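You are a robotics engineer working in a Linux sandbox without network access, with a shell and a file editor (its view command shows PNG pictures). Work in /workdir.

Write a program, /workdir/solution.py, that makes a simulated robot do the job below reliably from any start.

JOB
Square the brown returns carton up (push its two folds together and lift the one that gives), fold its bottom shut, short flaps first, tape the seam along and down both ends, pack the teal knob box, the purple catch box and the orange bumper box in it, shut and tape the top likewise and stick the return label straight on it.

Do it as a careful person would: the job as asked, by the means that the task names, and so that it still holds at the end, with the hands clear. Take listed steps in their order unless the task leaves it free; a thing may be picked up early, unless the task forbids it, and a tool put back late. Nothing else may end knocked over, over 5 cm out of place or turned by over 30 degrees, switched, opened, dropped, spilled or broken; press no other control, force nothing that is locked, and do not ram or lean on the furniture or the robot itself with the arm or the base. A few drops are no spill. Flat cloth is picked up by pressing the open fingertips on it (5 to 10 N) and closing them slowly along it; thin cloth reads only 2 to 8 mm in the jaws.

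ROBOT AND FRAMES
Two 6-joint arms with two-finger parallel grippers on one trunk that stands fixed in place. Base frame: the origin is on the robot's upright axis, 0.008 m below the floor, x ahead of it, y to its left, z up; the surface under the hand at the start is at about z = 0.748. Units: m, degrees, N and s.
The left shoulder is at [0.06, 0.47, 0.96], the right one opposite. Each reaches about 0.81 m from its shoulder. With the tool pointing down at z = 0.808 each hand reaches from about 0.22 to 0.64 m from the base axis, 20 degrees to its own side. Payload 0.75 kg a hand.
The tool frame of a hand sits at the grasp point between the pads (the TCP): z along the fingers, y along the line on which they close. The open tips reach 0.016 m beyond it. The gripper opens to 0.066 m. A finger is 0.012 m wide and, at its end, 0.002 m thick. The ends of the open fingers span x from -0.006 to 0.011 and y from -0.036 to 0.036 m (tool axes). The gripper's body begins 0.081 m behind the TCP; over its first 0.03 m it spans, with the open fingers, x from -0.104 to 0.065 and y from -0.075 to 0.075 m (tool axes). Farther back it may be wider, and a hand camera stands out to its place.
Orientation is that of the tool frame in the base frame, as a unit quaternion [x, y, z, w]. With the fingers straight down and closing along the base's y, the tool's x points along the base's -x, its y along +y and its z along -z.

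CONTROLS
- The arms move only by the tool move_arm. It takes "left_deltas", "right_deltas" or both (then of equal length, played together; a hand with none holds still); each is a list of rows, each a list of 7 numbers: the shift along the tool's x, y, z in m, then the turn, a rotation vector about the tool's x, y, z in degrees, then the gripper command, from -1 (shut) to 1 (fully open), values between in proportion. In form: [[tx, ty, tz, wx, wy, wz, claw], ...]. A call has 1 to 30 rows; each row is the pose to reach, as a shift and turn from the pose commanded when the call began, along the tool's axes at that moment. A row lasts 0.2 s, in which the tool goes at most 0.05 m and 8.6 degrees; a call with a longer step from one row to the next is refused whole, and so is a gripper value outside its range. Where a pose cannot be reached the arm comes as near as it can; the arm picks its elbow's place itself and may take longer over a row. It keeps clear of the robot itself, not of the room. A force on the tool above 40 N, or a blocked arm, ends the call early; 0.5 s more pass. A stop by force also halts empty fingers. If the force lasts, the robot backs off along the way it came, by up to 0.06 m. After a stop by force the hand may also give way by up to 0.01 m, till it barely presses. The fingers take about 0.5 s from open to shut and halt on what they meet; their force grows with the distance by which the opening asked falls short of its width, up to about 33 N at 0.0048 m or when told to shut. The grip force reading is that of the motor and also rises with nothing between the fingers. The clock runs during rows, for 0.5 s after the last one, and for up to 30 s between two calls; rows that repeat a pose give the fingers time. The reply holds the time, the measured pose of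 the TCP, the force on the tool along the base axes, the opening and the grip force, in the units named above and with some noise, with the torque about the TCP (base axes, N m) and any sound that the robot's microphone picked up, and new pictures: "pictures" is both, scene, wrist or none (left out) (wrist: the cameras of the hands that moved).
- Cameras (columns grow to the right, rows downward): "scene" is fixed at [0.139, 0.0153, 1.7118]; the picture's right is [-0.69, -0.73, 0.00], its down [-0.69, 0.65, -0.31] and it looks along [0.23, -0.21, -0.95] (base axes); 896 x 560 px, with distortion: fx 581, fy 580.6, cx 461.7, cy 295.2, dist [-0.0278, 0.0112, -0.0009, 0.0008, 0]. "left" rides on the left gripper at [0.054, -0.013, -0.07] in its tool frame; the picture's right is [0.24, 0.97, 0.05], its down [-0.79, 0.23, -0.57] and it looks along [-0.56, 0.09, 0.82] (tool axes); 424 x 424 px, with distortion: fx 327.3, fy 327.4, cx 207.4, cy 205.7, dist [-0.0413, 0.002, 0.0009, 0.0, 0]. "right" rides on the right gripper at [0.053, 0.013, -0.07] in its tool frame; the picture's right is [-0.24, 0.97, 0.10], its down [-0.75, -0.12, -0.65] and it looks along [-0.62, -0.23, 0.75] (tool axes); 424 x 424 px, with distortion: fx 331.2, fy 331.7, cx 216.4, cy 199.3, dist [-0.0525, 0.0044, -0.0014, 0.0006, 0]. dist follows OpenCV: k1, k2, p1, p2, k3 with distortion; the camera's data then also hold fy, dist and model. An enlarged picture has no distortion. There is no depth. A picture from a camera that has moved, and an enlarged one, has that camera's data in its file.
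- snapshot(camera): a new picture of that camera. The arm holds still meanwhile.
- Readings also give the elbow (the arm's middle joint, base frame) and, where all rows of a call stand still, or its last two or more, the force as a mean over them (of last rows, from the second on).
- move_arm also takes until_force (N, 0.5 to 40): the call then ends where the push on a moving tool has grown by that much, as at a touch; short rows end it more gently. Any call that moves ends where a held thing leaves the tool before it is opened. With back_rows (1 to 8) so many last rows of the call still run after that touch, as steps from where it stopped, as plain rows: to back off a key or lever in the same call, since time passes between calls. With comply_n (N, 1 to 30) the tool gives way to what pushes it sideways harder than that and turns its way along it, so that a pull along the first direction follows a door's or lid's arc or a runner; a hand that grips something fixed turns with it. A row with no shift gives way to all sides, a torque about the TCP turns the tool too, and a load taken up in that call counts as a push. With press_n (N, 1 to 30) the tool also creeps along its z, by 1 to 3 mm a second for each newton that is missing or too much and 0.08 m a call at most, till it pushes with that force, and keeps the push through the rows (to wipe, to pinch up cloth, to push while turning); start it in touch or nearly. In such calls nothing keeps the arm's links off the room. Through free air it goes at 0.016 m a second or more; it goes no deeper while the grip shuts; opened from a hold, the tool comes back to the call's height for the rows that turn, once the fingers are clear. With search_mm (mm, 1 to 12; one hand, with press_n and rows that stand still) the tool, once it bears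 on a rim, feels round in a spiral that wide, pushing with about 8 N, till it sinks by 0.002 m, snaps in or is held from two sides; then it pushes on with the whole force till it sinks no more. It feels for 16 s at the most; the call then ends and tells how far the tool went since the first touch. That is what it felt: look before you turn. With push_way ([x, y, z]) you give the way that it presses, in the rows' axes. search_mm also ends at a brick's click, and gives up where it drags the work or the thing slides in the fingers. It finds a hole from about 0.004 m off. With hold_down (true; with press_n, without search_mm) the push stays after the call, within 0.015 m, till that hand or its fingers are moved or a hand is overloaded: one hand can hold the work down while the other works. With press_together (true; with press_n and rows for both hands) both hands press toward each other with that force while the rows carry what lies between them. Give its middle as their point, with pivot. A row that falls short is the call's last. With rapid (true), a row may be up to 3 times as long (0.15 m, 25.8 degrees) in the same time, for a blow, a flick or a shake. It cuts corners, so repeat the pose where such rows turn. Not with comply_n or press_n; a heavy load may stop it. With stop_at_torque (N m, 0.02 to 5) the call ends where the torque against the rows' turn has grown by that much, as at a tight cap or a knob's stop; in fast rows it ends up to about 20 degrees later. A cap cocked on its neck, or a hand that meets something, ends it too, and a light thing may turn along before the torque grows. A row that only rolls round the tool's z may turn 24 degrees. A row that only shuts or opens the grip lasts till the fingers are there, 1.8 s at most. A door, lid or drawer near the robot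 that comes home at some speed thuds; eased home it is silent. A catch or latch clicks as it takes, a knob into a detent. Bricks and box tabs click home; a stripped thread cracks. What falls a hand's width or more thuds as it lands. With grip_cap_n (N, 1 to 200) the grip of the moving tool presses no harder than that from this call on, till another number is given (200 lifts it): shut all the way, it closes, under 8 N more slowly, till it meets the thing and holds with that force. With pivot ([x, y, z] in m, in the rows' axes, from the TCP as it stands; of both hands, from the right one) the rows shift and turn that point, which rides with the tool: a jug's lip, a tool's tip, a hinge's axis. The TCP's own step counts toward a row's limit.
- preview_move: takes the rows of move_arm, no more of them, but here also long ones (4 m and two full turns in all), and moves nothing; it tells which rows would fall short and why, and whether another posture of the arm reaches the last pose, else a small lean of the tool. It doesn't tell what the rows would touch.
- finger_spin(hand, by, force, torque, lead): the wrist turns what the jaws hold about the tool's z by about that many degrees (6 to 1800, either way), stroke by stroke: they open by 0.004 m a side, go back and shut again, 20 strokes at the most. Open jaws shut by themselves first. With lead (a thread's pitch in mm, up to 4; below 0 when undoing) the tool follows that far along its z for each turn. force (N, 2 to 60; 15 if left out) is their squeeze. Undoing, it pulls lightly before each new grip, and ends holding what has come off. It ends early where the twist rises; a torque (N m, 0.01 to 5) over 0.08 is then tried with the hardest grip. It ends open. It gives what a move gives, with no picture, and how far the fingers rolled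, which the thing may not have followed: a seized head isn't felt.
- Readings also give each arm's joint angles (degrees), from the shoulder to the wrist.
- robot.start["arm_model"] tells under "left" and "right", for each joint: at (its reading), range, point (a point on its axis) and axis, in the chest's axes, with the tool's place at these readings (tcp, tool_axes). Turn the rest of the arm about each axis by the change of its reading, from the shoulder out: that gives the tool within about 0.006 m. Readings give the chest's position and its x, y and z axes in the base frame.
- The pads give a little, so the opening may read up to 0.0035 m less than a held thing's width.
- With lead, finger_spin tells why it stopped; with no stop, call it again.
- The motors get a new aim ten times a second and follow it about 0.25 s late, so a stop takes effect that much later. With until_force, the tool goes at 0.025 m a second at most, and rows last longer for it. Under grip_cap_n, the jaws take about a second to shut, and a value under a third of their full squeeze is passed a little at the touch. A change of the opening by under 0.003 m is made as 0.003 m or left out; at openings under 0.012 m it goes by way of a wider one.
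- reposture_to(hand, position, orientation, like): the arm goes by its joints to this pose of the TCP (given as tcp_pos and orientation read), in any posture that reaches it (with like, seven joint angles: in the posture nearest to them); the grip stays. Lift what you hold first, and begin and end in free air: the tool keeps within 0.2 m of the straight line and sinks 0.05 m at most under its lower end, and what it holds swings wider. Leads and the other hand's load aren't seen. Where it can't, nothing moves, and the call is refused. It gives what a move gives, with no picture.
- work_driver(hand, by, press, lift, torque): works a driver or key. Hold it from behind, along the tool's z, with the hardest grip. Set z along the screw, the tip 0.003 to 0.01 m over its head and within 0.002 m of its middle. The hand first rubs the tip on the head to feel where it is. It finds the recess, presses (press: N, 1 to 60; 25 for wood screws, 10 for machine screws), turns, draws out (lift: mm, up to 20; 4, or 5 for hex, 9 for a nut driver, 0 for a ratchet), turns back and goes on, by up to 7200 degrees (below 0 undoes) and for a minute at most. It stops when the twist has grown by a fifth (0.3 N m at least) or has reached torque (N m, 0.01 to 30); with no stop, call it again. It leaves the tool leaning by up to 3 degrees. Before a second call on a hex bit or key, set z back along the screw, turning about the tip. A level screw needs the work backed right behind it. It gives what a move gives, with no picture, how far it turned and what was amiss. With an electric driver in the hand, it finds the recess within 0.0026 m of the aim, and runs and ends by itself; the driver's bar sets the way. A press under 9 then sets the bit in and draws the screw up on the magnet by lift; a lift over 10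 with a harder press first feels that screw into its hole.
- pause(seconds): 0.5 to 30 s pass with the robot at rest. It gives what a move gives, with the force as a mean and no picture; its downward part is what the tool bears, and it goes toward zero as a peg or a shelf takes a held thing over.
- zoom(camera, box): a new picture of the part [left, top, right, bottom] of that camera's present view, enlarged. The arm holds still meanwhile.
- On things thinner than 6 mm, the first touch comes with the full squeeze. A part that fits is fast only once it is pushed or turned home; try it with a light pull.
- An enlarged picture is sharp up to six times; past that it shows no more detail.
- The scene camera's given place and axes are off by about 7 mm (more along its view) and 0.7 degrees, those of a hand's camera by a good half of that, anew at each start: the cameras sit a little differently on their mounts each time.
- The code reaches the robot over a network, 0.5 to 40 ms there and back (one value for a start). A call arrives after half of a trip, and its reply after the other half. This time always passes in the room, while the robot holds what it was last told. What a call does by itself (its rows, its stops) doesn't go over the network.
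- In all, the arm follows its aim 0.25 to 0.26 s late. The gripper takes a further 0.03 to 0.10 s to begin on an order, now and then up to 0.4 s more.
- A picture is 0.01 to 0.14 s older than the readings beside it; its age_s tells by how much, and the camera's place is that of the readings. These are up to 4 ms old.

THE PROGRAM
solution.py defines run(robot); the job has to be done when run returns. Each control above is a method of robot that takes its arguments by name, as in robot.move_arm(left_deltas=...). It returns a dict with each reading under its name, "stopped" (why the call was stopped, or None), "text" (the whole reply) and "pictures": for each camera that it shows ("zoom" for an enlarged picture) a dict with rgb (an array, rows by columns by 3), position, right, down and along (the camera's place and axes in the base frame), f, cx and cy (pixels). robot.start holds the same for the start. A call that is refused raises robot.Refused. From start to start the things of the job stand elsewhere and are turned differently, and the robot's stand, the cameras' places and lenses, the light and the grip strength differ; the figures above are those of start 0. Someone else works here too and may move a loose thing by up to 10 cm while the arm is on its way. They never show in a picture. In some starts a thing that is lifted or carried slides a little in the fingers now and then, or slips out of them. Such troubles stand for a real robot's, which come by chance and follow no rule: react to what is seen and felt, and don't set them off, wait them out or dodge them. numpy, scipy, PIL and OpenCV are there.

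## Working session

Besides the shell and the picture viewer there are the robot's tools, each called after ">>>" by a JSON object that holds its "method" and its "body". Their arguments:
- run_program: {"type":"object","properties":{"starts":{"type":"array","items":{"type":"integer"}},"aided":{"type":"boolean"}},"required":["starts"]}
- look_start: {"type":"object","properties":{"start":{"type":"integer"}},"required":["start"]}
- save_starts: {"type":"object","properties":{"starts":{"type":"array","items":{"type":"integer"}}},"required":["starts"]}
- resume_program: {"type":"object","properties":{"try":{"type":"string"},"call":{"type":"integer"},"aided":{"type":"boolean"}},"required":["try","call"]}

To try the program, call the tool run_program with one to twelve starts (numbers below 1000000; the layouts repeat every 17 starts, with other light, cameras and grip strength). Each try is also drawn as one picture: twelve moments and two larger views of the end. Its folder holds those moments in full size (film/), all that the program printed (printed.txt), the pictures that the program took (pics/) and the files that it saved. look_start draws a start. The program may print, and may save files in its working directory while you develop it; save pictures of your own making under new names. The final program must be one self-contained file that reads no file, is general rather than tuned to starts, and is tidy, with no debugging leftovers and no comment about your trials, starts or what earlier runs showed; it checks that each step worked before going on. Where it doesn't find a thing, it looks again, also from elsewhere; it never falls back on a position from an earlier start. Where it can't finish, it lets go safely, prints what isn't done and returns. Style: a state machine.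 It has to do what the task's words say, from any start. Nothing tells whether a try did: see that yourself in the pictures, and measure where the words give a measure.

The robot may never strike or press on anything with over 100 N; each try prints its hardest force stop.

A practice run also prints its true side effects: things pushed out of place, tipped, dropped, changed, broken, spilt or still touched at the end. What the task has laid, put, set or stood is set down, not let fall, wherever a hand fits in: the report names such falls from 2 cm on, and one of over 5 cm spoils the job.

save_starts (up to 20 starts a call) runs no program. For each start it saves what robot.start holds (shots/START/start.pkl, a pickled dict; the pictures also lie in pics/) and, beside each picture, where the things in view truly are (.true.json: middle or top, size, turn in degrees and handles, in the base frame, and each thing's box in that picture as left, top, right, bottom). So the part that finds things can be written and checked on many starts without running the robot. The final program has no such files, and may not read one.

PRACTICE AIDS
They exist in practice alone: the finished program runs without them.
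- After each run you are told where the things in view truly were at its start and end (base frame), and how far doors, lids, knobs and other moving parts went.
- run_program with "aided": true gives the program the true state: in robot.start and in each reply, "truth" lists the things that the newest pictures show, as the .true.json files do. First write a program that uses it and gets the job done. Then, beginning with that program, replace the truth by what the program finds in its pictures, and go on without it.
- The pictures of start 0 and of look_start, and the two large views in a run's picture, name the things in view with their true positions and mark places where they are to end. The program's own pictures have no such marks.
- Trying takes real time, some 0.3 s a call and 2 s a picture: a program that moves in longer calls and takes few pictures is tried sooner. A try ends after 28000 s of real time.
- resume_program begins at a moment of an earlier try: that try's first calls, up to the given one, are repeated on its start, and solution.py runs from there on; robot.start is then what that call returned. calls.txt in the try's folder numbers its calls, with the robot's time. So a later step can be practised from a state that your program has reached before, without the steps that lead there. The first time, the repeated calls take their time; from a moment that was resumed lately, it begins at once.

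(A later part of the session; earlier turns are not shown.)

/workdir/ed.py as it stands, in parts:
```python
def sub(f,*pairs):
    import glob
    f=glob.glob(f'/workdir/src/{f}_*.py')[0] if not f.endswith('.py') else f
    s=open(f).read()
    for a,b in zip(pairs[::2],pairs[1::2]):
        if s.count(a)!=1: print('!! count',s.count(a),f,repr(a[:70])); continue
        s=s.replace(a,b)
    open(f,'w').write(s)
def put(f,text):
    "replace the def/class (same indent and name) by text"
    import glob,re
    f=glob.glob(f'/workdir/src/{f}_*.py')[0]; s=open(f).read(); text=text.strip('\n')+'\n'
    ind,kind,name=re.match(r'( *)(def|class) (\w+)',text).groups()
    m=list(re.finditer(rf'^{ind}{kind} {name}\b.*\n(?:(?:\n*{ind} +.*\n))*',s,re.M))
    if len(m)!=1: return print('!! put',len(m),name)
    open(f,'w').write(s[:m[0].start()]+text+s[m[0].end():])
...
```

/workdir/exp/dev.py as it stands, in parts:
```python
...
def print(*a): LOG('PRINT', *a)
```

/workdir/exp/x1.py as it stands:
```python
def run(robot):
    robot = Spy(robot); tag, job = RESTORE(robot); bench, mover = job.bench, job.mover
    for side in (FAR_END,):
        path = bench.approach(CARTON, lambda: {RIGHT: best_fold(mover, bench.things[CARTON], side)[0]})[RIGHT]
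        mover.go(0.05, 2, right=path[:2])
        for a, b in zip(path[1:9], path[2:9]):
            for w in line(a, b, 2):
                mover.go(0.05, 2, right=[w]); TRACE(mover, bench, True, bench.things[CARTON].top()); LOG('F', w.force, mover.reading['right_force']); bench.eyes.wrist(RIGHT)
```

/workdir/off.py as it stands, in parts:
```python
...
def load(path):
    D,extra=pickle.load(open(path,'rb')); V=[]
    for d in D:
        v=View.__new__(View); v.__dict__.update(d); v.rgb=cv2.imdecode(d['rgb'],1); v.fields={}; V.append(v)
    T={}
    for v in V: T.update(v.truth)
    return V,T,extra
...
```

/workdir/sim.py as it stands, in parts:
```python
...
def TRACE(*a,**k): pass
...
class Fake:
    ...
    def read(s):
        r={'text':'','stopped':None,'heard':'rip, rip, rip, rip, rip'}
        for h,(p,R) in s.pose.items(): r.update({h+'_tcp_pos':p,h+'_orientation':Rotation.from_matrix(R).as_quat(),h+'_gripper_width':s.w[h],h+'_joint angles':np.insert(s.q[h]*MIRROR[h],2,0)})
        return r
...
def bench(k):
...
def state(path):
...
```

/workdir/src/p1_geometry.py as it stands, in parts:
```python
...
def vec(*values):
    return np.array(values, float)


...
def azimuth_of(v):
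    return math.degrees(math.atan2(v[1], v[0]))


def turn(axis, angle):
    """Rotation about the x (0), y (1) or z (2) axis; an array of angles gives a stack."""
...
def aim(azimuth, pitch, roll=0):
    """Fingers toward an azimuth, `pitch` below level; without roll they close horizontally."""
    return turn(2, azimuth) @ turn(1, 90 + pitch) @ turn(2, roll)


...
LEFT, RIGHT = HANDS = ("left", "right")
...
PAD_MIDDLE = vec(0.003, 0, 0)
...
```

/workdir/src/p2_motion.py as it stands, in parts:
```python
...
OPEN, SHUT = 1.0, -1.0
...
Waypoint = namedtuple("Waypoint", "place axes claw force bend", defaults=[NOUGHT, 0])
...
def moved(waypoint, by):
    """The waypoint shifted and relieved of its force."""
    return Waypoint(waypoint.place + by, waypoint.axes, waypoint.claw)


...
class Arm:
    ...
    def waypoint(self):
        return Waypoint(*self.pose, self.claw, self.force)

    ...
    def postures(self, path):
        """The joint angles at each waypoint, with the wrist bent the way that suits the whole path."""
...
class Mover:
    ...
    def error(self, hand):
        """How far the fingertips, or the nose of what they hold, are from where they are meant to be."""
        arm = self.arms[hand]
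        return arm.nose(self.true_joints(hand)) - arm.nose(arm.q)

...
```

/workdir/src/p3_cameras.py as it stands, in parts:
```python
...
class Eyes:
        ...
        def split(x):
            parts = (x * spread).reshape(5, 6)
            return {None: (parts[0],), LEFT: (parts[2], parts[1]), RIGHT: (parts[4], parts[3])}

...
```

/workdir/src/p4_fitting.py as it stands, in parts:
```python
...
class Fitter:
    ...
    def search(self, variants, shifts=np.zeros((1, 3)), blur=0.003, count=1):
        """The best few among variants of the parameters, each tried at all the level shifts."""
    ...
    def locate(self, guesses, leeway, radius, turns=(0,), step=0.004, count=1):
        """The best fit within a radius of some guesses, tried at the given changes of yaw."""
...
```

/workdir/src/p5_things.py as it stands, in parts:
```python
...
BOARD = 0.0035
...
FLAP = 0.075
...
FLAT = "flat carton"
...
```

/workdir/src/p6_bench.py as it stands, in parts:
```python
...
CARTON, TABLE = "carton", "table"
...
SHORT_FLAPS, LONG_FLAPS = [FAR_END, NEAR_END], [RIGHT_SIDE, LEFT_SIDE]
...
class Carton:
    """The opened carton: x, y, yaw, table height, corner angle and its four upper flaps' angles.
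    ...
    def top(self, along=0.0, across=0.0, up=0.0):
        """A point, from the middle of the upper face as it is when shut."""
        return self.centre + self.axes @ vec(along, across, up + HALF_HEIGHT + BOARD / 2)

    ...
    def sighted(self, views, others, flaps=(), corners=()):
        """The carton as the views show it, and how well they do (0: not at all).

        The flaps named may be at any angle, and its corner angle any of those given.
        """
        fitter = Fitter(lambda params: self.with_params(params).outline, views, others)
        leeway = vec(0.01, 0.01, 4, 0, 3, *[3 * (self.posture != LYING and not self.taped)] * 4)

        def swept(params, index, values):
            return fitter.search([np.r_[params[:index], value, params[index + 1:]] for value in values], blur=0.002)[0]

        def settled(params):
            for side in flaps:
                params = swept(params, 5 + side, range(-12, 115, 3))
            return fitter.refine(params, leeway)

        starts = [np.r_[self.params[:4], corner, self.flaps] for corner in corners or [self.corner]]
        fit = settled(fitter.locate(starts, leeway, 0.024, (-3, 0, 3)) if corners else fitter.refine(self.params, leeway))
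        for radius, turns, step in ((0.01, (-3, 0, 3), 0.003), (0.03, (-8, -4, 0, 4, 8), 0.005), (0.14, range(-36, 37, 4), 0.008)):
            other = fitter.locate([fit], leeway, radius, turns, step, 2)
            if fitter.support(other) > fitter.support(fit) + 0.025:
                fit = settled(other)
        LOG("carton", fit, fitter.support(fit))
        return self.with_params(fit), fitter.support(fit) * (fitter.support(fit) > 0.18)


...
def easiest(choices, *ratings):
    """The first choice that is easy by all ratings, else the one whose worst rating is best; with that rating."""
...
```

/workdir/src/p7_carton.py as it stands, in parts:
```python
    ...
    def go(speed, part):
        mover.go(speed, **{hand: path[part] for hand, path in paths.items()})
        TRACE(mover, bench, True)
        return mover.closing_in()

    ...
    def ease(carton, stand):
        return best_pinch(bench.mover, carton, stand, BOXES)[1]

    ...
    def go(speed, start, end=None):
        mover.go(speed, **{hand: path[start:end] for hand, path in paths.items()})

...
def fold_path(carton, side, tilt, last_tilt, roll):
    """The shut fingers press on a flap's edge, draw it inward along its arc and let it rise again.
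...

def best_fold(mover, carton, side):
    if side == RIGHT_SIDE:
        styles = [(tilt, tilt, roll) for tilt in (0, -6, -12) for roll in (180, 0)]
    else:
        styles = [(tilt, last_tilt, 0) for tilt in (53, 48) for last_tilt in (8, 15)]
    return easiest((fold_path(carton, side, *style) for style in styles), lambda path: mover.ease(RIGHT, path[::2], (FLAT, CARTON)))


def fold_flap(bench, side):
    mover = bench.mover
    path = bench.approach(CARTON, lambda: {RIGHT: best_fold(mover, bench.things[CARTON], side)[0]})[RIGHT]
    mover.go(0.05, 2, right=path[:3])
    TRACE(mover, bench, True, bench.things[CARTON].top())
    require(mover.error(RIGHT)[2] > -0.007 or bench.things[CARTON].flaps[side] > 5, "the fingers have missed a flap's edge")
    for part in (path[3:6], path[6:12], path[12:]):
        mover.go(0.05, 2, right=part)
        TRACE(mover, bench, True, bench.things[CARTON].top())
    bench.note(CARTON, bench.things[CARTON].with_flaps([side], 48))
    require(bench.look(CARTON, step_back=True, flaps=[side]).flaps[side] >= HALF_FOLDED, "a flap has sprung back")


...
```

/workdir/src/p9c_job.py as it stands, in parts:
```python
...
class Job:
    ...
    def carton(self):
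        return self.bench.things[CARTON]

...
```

```bash
cd /workdir
cat > _e.py <<'EOF'
from ed import *
put('p7','''def fold_path(carton, side, tilt, roll):
    """The shut fingertips press on a flap's edge, draw it inward along its arc and let it rise again.

    Fingers that must be tilted outward to reach the edge are set upright on the way.
    """
    hinge, axes = carton.hinge(side)
    out, start = axes[:, 0], min(carton.flaps[side], 60)

    def on_edge(angle):
        hand = aim(azimuth_of(out), 90 - np.interp(angle, (0, 50), (tilt, min(tilt, 0))), roll)
        tip = hinge + axes @ turn(1, -angle) @ vec(BOARD / 2, 0, FLAP) + np.interp(angle, (35, 80), (0, 0.003)) * out
        force = -np.interp(angle, (20, 60), (11, 4.2)) * Z - np.interp(angle - start, (0, 10, 35), (0, 2.5, 0)) * out
        return Waypoint(tip - hand @ PAD_MIDDLE, hand, SHUT, force)

    path = [on_edge(angle) for angle in np.linspace(start, 98 if side in SHORT_FLAPS else 95, 10)]
    return [moved(path[0], 0.025 * Z), moved(path[0], 0.005 * Z), *path,
            *(moved(on_edge(angle), up * Z) for angle, up in ((70, 0), (50, 0.002), (45, 0.035)))]
''')
put('p7','''def best_fold(mover, carton, side):
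    paths = (fold_path(carton, side, tilt, roll) for tilt in (0, -6, 6, -12, 10, 14, 18, 22) for roll in (180, 0))
    return easiest(paths, lambda path: mover.ease(RIGHT, path[1::2], (FLAT, CARTON)) + 0.2)
''')
sub('p7','''    mover.go(0.05, 2, right=path[:3])
    TRACE(mover, bench, True, bench.things[CARTON].top())
''','''    mover.go(0.05, 2, right=path[:2])
    LOG("  hover", mover.error(RIGHT), path[0].axes[2, 2])
    path = [waypoint._replace(place=waypoint.place - 0.8 * mover.error(RIGHT)) for waypoint in path]
    mover.go(0.05, 2, right=path[1:3])
    TRACE(mover, bench, True, bench.things[CARTON].top())
''')
sub('p6','''            other = fitter.locate([fit], leeway, radius, turns, step, 2)''','''            squared = [np.r_[fit[:4], 90, fit[5:]]] * bool(abs(fit[4] - 90) > 5)
            other = fitter.locate([fit, *squared], leeway, radius, turns, step, 2)''')
EOF
./B DONE; cat > /tmp/t.py <<'EOF'
exec(open('/workdir/sim.py').read())
def LOG(*a): pass
j=state('runs/082_start13/state_106.pkl'); m=j.mover; c=j.carton
for spot in ((0.42,-0.17,-40),(0.405,-0.17,-39),(0.36,-0.23,-41),(0.345,-0.165,-33)):
  for post in (0,180):
    c=Carton(post,np.r_[spot,c.params[3:]]); o=[]
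    for side in SHORT_FLAPS+LONG_FLAPS:
        p,e=best_fold(m,c,side); out=c.hinge(side)[1][:,0]; o+=[f"{math.degrees(math.asin(p[0].axes[:,2]@out)):.0f}/{'180' if p[0].axes[:,0]@out>0 else '0'} e{e:.1f} q3 {m.arms[RIGHT].postures(p)[0,2]:.0f}"]
    print(spot,post,o)
EOF
python3 /tmp/t.py; for r in runs/080_start* runs/081_start*; do echo $r $(sed -n '/STATE FOLD_LONG/,/STATE TAKE/p' $r/log.txt | grep "\] T " | head -4 | sed 's/.*T \[[^]]*\] //; s/[LR][WBT]=[0-9-]* //g; s/ y.*//; s/0\././g; s/, .8..\]/]/' | tr '\n' ';'); done | cut -c6-210
```

```text
built
(0.42, -0.17, -40) 0 ['0/180 e0.9 q3 52', '0/180 e1.2 q3 68', '0/180 e1.2 q3 87', '10/180 e0.7 q3 50']
(0.42, -0.17, -40) 180 ['0/180 e1.2 q3 67', '0/180 e1.2 q3 80', '0/180 e1.2 q3 98', '6/180 e0.7 q3 59']
(0.405, -0.17, -39) 0 ['0/180 e1.2 q3 57', '0/180 e1.2 q3 71', '0/180 e1.2 q3 89', '6/180 e0.6 q3 48']
(0.405, -0.17, -39) 180 ['0/180 e1.2 q3 71', '0/180 e1.2 q3 83', '0/180 e1.2 q3 100', '0/180 e0.6 q3 54']
(0.36, -0.23, -41) 0 ['0/180 e1.2 q3 81', '0/180 e1.2 q3 91', '0/180 e1.2 q3 105', '0/180 e0.6 q3 69']
(0.36, -0.23, -41) 180 ['0/180 e1.2 q3 92', '0/180 e1.2 q3 102', '0/180 e1.2 q3 116', '0/180 e0.6 q3 81']
(0.345, -0.165, -33) 0 ['0/180 e1.2 q3 72', '0/180 e1.2 q3 83', '0/180 e1.2 q3 99', '0/0 e1.0 q3 53']
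(0.345, -0.165, -33) 180 ['0/180 e1.2 q3 83', '0/180 e1.2 q3 94', '0/180 e1.2 q3 110', '0/0 e1.2 q3 68']
080_start0 [-2,-3,0] | [.312, -.225];[0,0,9] | BB=11 BT=-2 FT=4 [.299, -.244];[0,1,7] | BB=90 BT=12 [.314, -.22];[0,-1,6] | BB=46 BT=2 [.313, -.224];
080_start10 [-5,-3,0] | BB=2 [.395, -.23];[-6,-2,-8] | [.393, -.232];[-3,1,4] | [.389, -.236];[-2,1,7] | [.387, -.24];
080_start13 [-2,-3,0] | BB=3 [.357, -.212];[-2,-2,2] | BB=30 BT=-3 [.355, -.215];[-1,0,4] | BB=91 BT=4 FB=-4 [.36, -.208];[0,0,-3] | BB=46 BT=2 [.36, -.208];
080_start14 [-2,-5,-1] | BB=3 [.306, -.207];[0,-1,8] | BB=12 BT=-2 [.291, -.224];[0,-1,7] | BB=88 BT=15 FB=2 [.308, -.203];[1,-1,7] | BB=44 [.309, -.202];
080_start7 [-1,-4,-1] | [.374, -.216];[-2,-4,1] | BB=28 BT=-3 FT=7 [.37, -.22];[1,-1,3] | BB=90 BT=6 FB=6 [.378, -.211];[0,0,3] | BB=46 FT=2 [.377, -.212];
080_start8 [0,-3,-1] | BB=2 [.328, -.239];[0,-1,1] | BB=29 FT=3 [.326, -.242];[0,-1,4] | BB=91 BT=2 [.33, -.236];[0,0,-2] | BB=46 [.33, -.236];
081_start10 [-6,-5,-10] | BB=6 [.385, -.247];[-3,-4,-10] | BB=2 [.351, -.282];[-3,-1,-5] | BB=13 BT=3 [.303, -.321];[0,-1,-2] | BB=13 BT=3 [.303, -.321];
081_start13 [-3,-4,-1] | BB=2 [.368, -.229];[-1,-1,10] | BB=8 [.352, -.252];[0,-1,4] | BB=11 [.295, -.31];[1,-1,8] | BB=11 [.295, -.31];
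081_start15 [0,0,1] | [.291, -.253, .86];[1,2,10] | BB=14 BT=-3 FT=5 [.279, -.269, .86];[1,0,7] | BB=90 BT=10 [.292, -.25];[2,0,6] | BB=46 [.285, -.261, .86];
081_start3 [-4,-5,-1] | [.308, -.21];[0,0,9] | BB=8 FT=3 [.292, -.23];[2,-1,4] | BB=14 [.248, -.282];[2,-1,8] | BB=9 [.249, -.281];
081_start5 [1,-1,0] | [.314, -.285];[1,1,9] | BB=12 BT=-3 [.3, -.3];[1,1,5] | BB=90 BT=11 [.316, -.282];[2,-1,6] | BB=46 [.318, -.282];
081_start7
```

```bash
cd /workdir && cat > _e.py <<'EOF'
from ed import *
sub('p7','path[1::2], (FLAT, CARTON)) + 0.2','path[::2], (FLAT, CARTON)) + 0.15')
EOF
./B DONE
```

```text
built
```

>>> {"method": "run_program", "body": {"starts": [10,3], "aided": true}}

```text
start 10: the program ran to its end; ended at 847 s after 459 calls; force stops 0; side effects: none; picture: runs/086_start10/film.png
truly, at the start (base frame, m): teal knob box middle [0.402, 0.041, 0.764], turned 4.0 degrees; brown returns carton inside top [0.488, -0.126, 0.825], turned -105.0 degrees; purple catch box middle [0.544, 0.079, 0.763], turned -51.0 degrees; orange bumper box middle [0.406, 0.161, 0.761], turned -22.0 degrees; return label middle [0.656, 0.113, 0.822], turned -89.0 degrees; locking bar middle [0.367, 0.644, 0.756], turned -90.0 degrees; brown returns carton back bottom flap middle [0.406, -0.259, 0.758], turned to 0.0 degrees (shut 90.0, open 0.0); brown returns carton front bottom flap middle [0.445, -0.114, 0.748], turned to 0.0 degrees (shut 90.0, open 0.0); brown returns carton right bottom flap middle [0.401, -0.294, 0.751], turned to -0.0 degrees (shut 90.0, open 0.0); brown returns carton left bottom flap middle [0.458, -0.081, 0.755], turned to 0.0 degrees (shut 90.0, open 0.0); brown returns carton back wall middle [0.492, -0.282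, 0.758], turned to 178.0 degrees (shut 90.0, open 0.0); brown returns carton right wall middle [0.482, -0.316, 0.751], turned to 2.0 degrees (shut 90.0, open 0.0); brown returns carton left wall middle [0.54, -0.103, 0.755], turned to 2.0 degrees (shut 90.0, open 0.0); door leaflet middle [0.773, 0.645, 0.879], turned -87.0 degrees; brown returns carton back top flap middle [0.577, -0.305, 0.758], turned to 0.0 degrees (shut 90.0, open 0.0); brown returns carton right top flap middle [0.564, -0.338, 0.751], turned to -0.0 degrees (shut 90.0, open 0.0)
truly, at the end (base frame, m): brown returns carton middle [0.431, -0.232, 0.873], turned -24.0 degrees; teal knob box middle [0.387, 0.071, 0.764], turned 4.0 degrees; brown returns carton inside top [0.462, -0.162, 0.918], turned -24.0 degrees; purple catch box middle [0.544, 0.079, 0.763], turned -51.0 degrees; orange bumper box middle [0.406, 0.161, 0.761], turned -22.0 degrees; return label middle [0.656, 0.113, 0.822], turned -89.0 degrees; locking bar middle [0.367, 0.644, 0.756], turned -90.0 degrees; door panel middle [0.396, 0.278, 0.762], turned -9.0 degrees; plain stile middle [0.507, 0.386, 0.757], turned -177.0 degrees; door panel middle [0.546, 0.284, 0.762], turned 4.0 degrees
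truly, parts that move: brown returns carton back bottom flap turns from 90 (shut) to 0 (open) degrees: 0 at the start, -5.1 to 90.4 on the way, 90.4 at the end; brown returns carton front bottom flap turns from 90 (shut) to 0 (open) degrees: 0 at the start, -2.4 to 90.5 on the way, 90.4 at the end; brown returns carton right bottom flap turns from 90 (shut) to 0 (open) degrees: -0 at the start, -0 to 162.2 on the way, 92.5 at the end; brown returns carton left bottom flap turns from 90 (shut) to 0 (open) degrees: 0 at the start, 0 to 162.5 on the way, 93.1 at the end; brown returns carton back wall turns from 90 (shut) to 0 (open) degrees: 178 at the start, 45 to 178 on the way, 91.7 at the end; brown returns carton right wall turns from 90 (shut) to 0 (open) degrees: 2 at the start, 2 to 135 on the way, 88.3 at the end; brown returns carton left wall turns from 90 (shut) to 0 (open) degrees: 2 at the start, 2 to 135 on the way, 88.3 at the end; brown returns carton back top flap turns from 90 (shut) to 0 (open) degrees: 0 at the start, -3 to 8.7 on the way, 0.1 at the end

start 3: the program ran to its end; ended at 1928 s after 993 calls; force stops 1, the hardest at 42 N; side effects: none; picture: runs/086_start3/film.png
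truly, at the start (base frame, m): brown returns carton middle [0.32, -0.1, 0.743], turned -77.0 degrees; teal knob box middle [0.303, 0.136, 0.759], turned 157.0 degrees; brown returns carton inside top [0.276, -0.11, 0.82], turned -77.0 degrees; purple catch box middle [0.405, 0.107, 0.758], turned 60.0 degrees; orange bumper box middle [0.362, 0.21, 0.756], turned 170.0 degrees; return label middle [0.514, 0.079, 0.816], turned -92.0 degrees; brown returns carton left wall middle [0.312, -0.066, 0.75], turned to 2.0 degrees (shut 90.0, open 0.0); brown returns carton back wall middle [0.353, -0.246, 0.752], turned to 178.0 degrees (shut 90.0, open 0.0); brown returns carton front bottom flap middle [0.233, -0.12, 0.743], turned to 0.0 degrees (shut 90.0, open 0.0); brown returns carton left bottom flap middle [0.229, -0.085, 0.75], turned to 0.0 degrees (shut 90.0, open 0.0); brown returns carton back bottom flap middle [0.267, -0.266, 0.752], turned to 0.0 degrees (shut 90.0, open 0.0); brown returns carton front top flap middle [0.406, -0.08, 0.743], turned to 0.0 degrees (shut 90.0, open 0.0); brown returns carton left top flap middle [0.395, -0.047, 0.75], turned to 0.0 degrees (shut 90.0, open 0.0); brown returns carton back top flap middle [0.44, -0.226, 0.752], turned to 0.0 degrees (shut 90.0, open 0.0); door panel middle [0.322, 0.286, 0.756], turned -5.0 degrees; door panel middle [0.457, 0.273, 0.756], turned -5.0 degrees
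truly, at the end (base frame, m): brown returns carton middle [0.414, -0.105, 0.794], turned -30.0 degrees; return label middle [0.514, 0.079, 0.816], turned -92.0 degrees; red tape gun middle [0.347, -0.469, 0.77], turned 46.0 degrees; door panel middle [0.322, 0.286, 0.756], turned -5.0 degrees; locking bar middle [0.343, 0.648, 0.75], turned -88.0 degrees; plain stile middle [0.463, 0.353, 0.751], turned 174.0 degrees; door panel middle [0.457, 0.273, 0.756], turned -5.0 degrees
truly, parts that move: brown returns carton left wall turns from 90 (shut) to 0 (open) degrees: 2 at the start, 2 to 135 on the way, 89.1 at the end; brown returns carton back wall turns from 90 (shut) to 0 (open) degrees: 178 at the start, 45 to 178 on the way, 90.9 at the end; brown returns carton front bottom flap turns from 90 (shut) to 0 (open) degrees: 0 at the start, -6.7 to 90.5 on the way, 90 at the end; brown returns carton left bottom flap turns from 90 (shut) to 0 (open) degrees: 0 at the start, 0 to 156.9 on the way, 89.7 at the end; brown returns carton back bottom flap turns from 90 (shut) to 0 (open) degrees: 0 at the start, -9.3 to 90.5 on the way, 90 at the end; brown returns carton front top flap turns from 90 (shut) to 0 (open) degrees: 0 at the start, -1.5 to 90.3 on the way, 90 at the end; brown returns carton left top flap turns from 90 (shut) to 0 (open) degrees: 0 at the start, -0.1 to 156.8 on the way, 90 at the end; brown returns carton back top flap turns from 90 (shut) to 0 (open) degrees: 0 at the start, -3.6 to 90.5 on the way, 90.3 at the end
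```

```bash
cd /workdir && ./S 2>&1 | cut -c1-1100
```

```text
start10: MakRo28 OpeUp46 Squ60 SetIn77 SetIn93 SetIn107 FolSh107 SetIn124 CreSh124 SetIn138 FolSh138 SetIn155 CreSh155 [169 crease_flap: short flap has sprung back] SetIn180 CreSh180 SetIn194 FolLo194 SetIn211 FolLo211 SetIn228 TakGu228 Tap235 RetGu284 CheTa290 [305 check_tape Setback('some tape is missing] CheTa316 SetIn316 TakGu316 Tap323 RetGu370 CheTa376 [395 "] CheTa406 SetIn406 [406 travel: place is beyond the right arm's reach] SetIn417 [417 "] SetIn428 [428 "] SetIn439 [439 "] SetIn450 [450 "] Wit457 Don459 847s
start3: MakRo28 OpeUp44 Squ58 SetIn75 SetIn90 FolSh90 SetIn107 CreSh107 SetIn121 FolSh121 SetIn138 CreSh138 SetIn152 FolLo152 SetIn169 FolLo169 SetIn186 TakGu186 Tap193 RetGu259 CheTa266 [282 check_tape Setback('some tape is missing] CheTa293 SetIn293 TakGu293 Tap300 RetGu338 CheTa345 [361 "] CheTa372 SetIn372 TakGu372 Tap379 RetGu395 CheTa402 SetIn408 SetIn423 TurOv423 SetIn444 SetIn458 Pac458 Pac485 Pac511 [535 go: move was stopped: stopped in row 16 (right hand): the force on the tool] SetIn550 Pac550 FolSh563 SetIn579 CreSh579 SetIn593 FolSh593 SetIn610 CreSh610 SetIn624 FolLo624 SetIn641 FolLo641 SetIn659 TakGu659 Tap667 RetGu712 CheTa719 [734 check_tape Setback('some tape is missing] CheTa745 SetIn745 TakGu745 Tap752 RetGu791 CheTa798 [813 "] CheTa824 SetIn824 TakGu824 Tap831 RetGu847 CheTa854 [869 "] CheTa880 SetIn880 TakGu880 Tap887 RetGu905 CheTa912 [927 "] CheTa938 SetIn938 TakGu938 Tap945 RetGu963 CheTa970 [985 "] Wit992 Don993 1928s
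```

```bash
cd /workdir && cat > T <<'EOF'
#!/bin/bash
# T start from to : taping digest
W=400 ./F $1 $2 $3 | grep "ROL\|rips\|bare\|gun (\|carton (\|FAIL\|snap" | sed -E 's/ T \[[^]]*\] / /; s/ t[0-9.]+ w/ w/; s/\|.*(\[[^]]*\]) y.*/\1/; s/carton \(([^ ]+ [^ ]+ [^ ]+)[^)]*\)/C \1/; s/^[0-9]+ (rips|bare|gun)/\1/; s/ \[.[0-9]+ -.[0-9]+ (.[0-9]+)\]$/&/' | grep -v "find tape" | awk '/ROL|^[0-9]* C|bare|FAIL/{printf "\n"} {printf "%s ", $0}' | cut -c1-${W:-170}; echo
EOF
chmod +x T; ./T 3 193 409
```

```text
199 C .338 -.133 -40 .312 [.289 -.193 .868] gun (.005 4 -.781) .402 -.0172 
202 C .340 -.135 -38 .321 [.289 -.192 .868] 
209 [-7,5,-3] ROL [127,7,-49] d [26,18,6] lean6 w23.4 [.289 -.192 .868] 
211 [-8,7,-2] ROL [126,12,0] d [25,18,6] lean7 w23.4 [.289 -.192 .868] rips 3 
219 [-2,-2,-3] ROL [97,-3,12] d [-1,9,9] lean8 w21.9 [.289 -.192 .868] 
221 [1,-5,-3] ROL [31,0,11] d [-1,9,8] lean9 w21.9 [.289 -.192 .868] rips 5 
231 [-2,2,-4] ROL [28,-11,11] d [1,5,8] lean41 w21.9 [.288 -.189 .868] 
234 [1,1,-6] ROL [-104,-13,10] d [8,3,15] lean55 w22.6 [.288 -.189 .868] rips 6 
242 [17,-10,3] ROL [-126,-7,-20] d [-24,1,-21] lean51 w24.3 [.288 -.189 .868] 
244 [19,-10,3] ROL [-125,-2,-62] d [-22,0,-21] lean52 w24.3 [.288 -.189 .868] 245  'snap'} rips 0 
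248 C .337 -.130 -39 .356 [.288 -.189 .868] 
255 [6,-8,2] ROL [-130,-27,-31] d [-43,-16,-28] lean45 w25.5 [.288 -.189 .868] 256  'rip snap'} 
257 [5,-6,5] ROL [-129,-25,-72] d [-44,-21,-28] lean46 w25.8 [.288 -.189 .868] rips 1 
272 C .340 -.129 -38 .335 [.292 -.19 .868] 
bare [1 2 3] [1.06 .98 -.42 -.02 .21 -.41 .07 .39 -.4 .22 .57 -.35 .36 -.24 .49 -.12 .63 .03 .67 .14 .7 .32 .45 .03 .14  .63] 
277 C .340 -.129 -38 .344 [.292 -.19 .868] 
bare [1 2 3] [1.06 .98 -.42 -.02 .21 -.42 -.01 .09 -.41 .07 .39 -.4 .23 .57 -.35 .36 -.23 .5 -.12 .63 .03 .66 .14 .71 .32 .45 .03 .14 .02 .12 -.01 .01 .61] 
282 C .340 -.129 -38 .342 [.292 -.19 .868] 
bare [1 2 3] [1.05 .98 -.43 -.01 .21 -.42 -.02 .09 -.41 -.02 .19 -.41 .07 .38 -.4 .23 .56 -.35 .36 -.23 .5 -.12 .63 .03 .66 .14 .71 .32 .45 .03 .14 .02 .13 .03 .14 -.01 .
282 FAIL check_tape ('some tape is missing') 
293 C .340 -.130 -38 .327 [.292 -.19 .868] 
305 C .339 -.129 -37 .336 [.292 -.19 .868] gun (.001 1.153 -1.078) .51 -.00443 
308 C .337 -.132 -38 .223 [.29 -.193 .868] 
312 [-1,0,-1] ROL [88,-2,12] d [-7,3,1] lean7 w21.9 [.29 -.193 .868] 
314 [1,-4,-3] ROL [26,-5,11] d [-5,4,0] lean9 w21.9 [.29 -.193 .868] rips 4 
323 [-2,2,-4] ROL [31,-11,12] d [4,-7,4] lean42 w22 [.29 -.191 .868] 
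326 [0,2,-6] ROL [-104,-10,12] d [10,-6,11] lean55 w22.6 [.29 -.191 .868] rips 7 
334 [20,-12,4] ROL [-126,-9,-24] d [-25,-13,-27] lean51 w24.5 [.29 -.191 .868] 
336 [23,-12,3] ROL [-127,-4,-69] d [-26,-12,-28] lean51 w24.5 [.29 -.191 .868] rips 2 339  'snap'} 
351 C .339 -.130 -38 .352 [.291 -.19 .868] 
bare [1] [1.08 1.04 -.43 -.07 .18 -.4  .37 -.4 .16 .61 -.35 .31 -.24 .48 -.13 .57 .02 .68 .16 .68 .35 .45 .54 .7 .65] 
356 C .339 -.130 -38 .351 [.291 -.19 .868] 
bare [1] [1.08 1.03 -.43 -.07 .18 -.42 -.02 .16 -.4  .37 -.4 .16 .61 -.35 .32 -.24 .48 -.13 .57 .02 .67 .16 .68 .35 .45 .55 .69 .65] 
361 C .339 -.130 -38 .355 [.291 -.19 .868] 
bare [1] [1.08 1.03 -.43 -.07 .18 -.43 -.03 .21 -.42 -.01 .16 -.41 - .37 -.4 .16 .61 -.35 .31 -.24 .48 -.12 .57 .01 .68 .16 .68 .34 .45 .54 .7 .65] 
361 FAIL check_tape ('some tape is missing') 
372 C .339 -.130 -38 .355 [.291 -.19 .868] 
384 C .338 -.130 -38 .331 [.291 -.19 .868] gun (.000 .809 -.060) .447 -.00275 
387 C .334 -.134 -37 .244 [.288 -.195 .868] 
391 [0,-1,-5] ROL [94,-3,12] d [-4,4,4] lean8 w21.7 [.288 -.195 .868] 
393 [1,-5,-2] ROL [29,-3,11] d [-5,3,3] lean9 w21.7 [.288 -.195 .868] rips 5 396  'snap'} 
408 C .338 -.132 -38 .341 [.29 -.192 .868] 
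bare [] [1.08 .99 -.43 .26 -.41 .15 .37 -.39 .24 .59 -.35 .28 -.23 .35 -.13 .36 .02 .38 .15 .37 .33 .46 .54 .66 .69] 
```

```bash
cd /workdir && cat > TT <<'EOF'
#!/usr/bin/env python3
# TT glob : one line per taping pass: stroke start>end (true roller mm; walls: up, seam: along), across, opening, rips
import re,glob,sys
for d in sorted(glob.glob('runs/'+sys.argv[1])):
    o=[];R=[]
    for l in open(d+'/log.txt'):
        if 'STATE TAPE' in l: o.append(f'\n{d[5:].replace("start","")}@{l[1:].split()[0]}')
        if m:=re.search(r'ROL (\S+) d (\S+) lean(\S+) \S+ w(\S+)',l): R.append((eval(m[1]),int(m[3]),m[4]))
        if 'snap' in l and '!!' in l: o.append('s')
        if m:=re.search(r'\] bare (\[.*?\])',l):
            if not o[-1].startswith('bare'): o.append('')
            o[-1]='bare'+m[1].replace(', ','')
        if (m:=re.search(r'\] rips (\d+)',l)) and len(R)>1:
            a,b=R[-2:]; wall=abs(a[0][0])>118; k=2*wall; o.append(f"{('FW' if a[0][0]>0 else 'NW') if wall else 'fs' if a[1]<25 else 'ns'} {a[0][k]}>{b[0][k]},{b[0][1]}{' w'+a[2] if wall else ''} r{m[1]};"); R=[]
    print(*o,end='')
EOF
chmod +x TT; ./TT '08[016]*'; echo; ls runs/086_start3/pics | awk -F_ '{print $1}' | tail -1; ls runs/086_start3/look_35*; python3 - <<'EOF'
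exec(open('/workdir/off.py').read())
import glob
I=[]
for f in ['runs/086_start3/look_351_carton.pkl']+glob.glob('runs/086_start3/look_985*')+glob.glob('runs/086_start10/look_395*'):
    V=load(f)[0]; I.append(np.hstack([cv2.resize(np.ascontiguousarray(v.rgb[...,::-1]).astype('u1'),(330,330)) for v in V[:3]]))
cv2.imwrite('v/a.jpg',np.vstack(I))
EOF
```

```text
080_0@178 FW -50>16,10 w23.1 r4; fs 91>21,-1 r4; s ns 23>-120,1 r2; 
080_0@217 s ns 25>-121,4 r8; s NW -21>-70,-8 w23.7 r2;
080_10@221 FW -59>3,0 w22.8 r1; s 
080_10@243 FW -61>1,2 w22.3 r1; s 
080_10@265 FW -61>-2,2 w22.3 r3; s FW -47>-39,-10 w21.9 r2; s FW -27>12,-4 w22.1 r3; s
080_13@215 FW -60>9,5 w22.8 r3; fs 99>35,2 r4; ns 38>-98,5 r7; s NW -10>-54,-8 w21.8 r3;
080_14@226 FW -47>20,10 w24.1 r2; fs 93>24,-1 r5; s ns 27>-106,3 r1; 
080_14@267 s ns 34>-102,4 r8; NW -32>-82,-17 w25.2 r1; s 
080_14@518 s FW -59>8,1 w24.4 r3; fs 100>31,-5 r5; ns 33>-103,-2 r7; NW -34>-83,-32 w25.2 r1; s
080_7@227 FW -60>8,8 w23.5 r2; fs 102>36,0 r5; ns 35>-99,5 r9; s NW -9>-57,-12 w22.6 r3; 
080_7@484 s FW -56>7,2 w24.1 r4; fs 100>31,-2 r4; ns 31>-99,-3 r7; s ns -95>-62,-14 r1;
080_8@183 FW -59>8,3 w23.4 r3; fs 100>29,-3 r4; ns 28>-106,2 r7; s NW -20>-69,-7 w23.2 r2; 
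080_8@498 s s FW -56>8,7 w23.5 r5; fs 101>30,0 r4; ns 30>-105,0 r7; s s NW -16>-66,-7 w23.2 r4;
081_10@256 
081_10@265 
081_10@274 
081_10@283 
081_10@292
081_13@227 FW -56>0,12 w22.4 r1; s FW -60>-2,9 w22.4 r1; fs 95>32,2 r5; ns 29>-130,4 r7; s NW -8>-57,-5 w22.4 r3; bare[0] 
081_13@320 s FW -58>-1,5 w22.4 r2; s bare[0] 
081_13@375 FW -59>-1,10 w22.4 r1; s FW -61>-2,8 w22.4 r2; s bare[0] 
081_13@439 FW -58>-1,5 w22.4 r1; s FW -60>-2,5 w22.4 r2; s bare[0] 
081_13@503 FW -59>0,8 w22.4 r0; FW -60>-2,7 w22.4 r1; s bare[0]
081_15@212 FW -45>15,5 w22.6 r4; s fs 91>23,-7 r2; ns 22>-128,-5 r7; NW 4>4,-1 w22.1 r0; s ns -89>-61,-24 r0; bare[133] 
081_15@308 fs 96>28,10 r5; ns 30>-105,14 r7; s NW -15>-65,5 w22.9 r3; bare[]
081_5@274 FW -47>16,8 w23.1 r4; fs 85>19,-5 r4; ns 20>-136,-3 r7; s s ns -86>-57,-3 r2; bare[33] 
081_5@359 s ns -83>-55,-6 r4; s bare[33] 
081_5@417 s ns -84>-54,-4 r4; s bare[33] 
081_5@475 s ns -83>-55,-6 r4; s bare[33] 
081_5@533 s ns -84>-55,-3 r4; s bare[3]
086_10@235 FW -39>15,4 w22.8 r5; fs 100>30,1 r2; ns 23>-125,-5 r8; s ns -64>-36,23 r1; s bare[00233] 
086_10@323 FW -53>-10,7 w22.8 r3; fs 106>38,-3 r4; ns 39>-99,10 r9; s NW -22>-60,-31 w23.7 r1; bare[003]
086_3@193 FW -49>0,12 w23.4 r3; fs 97>31,0 r5; ns 28>-104,-13 r6; s NW -20>-62,-2 w24.3 r0; s NW -31>-72,-25 w25.5 r1; bare[123] 
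086_3@300 fs 88>26,-5 r4; ns 31>-104,-10 r7; NW -24>-69,-4 w24.5 r2; s bare[1] 
086_3@379 fs 94>29,-3 r5; s bare[] 
086_3@667 FW -45>7,-2 w23.9 r4; fs 94>28,-8 r4; ns 25>-126,-10 r7; NW -16>-61,-21 w24.7 r1; s bare[123] 
086_3@752 fs 98>28,-1 r5; ns 29>-100,-1 r7; s NW -33>-73,-28 w25.8 r2; bare[2] 
086_3@831 ns 27>-102,0 r8; s bare[2] 
086_3@887 ns 30>-101,-2 r8; s bare[2] 
086_3@945 ns 25>-104,8 r8; s bare[2]
998
runs/086_start3/look_351_carton.pkl
runs/086_start3/look_356_carton.pkl
```

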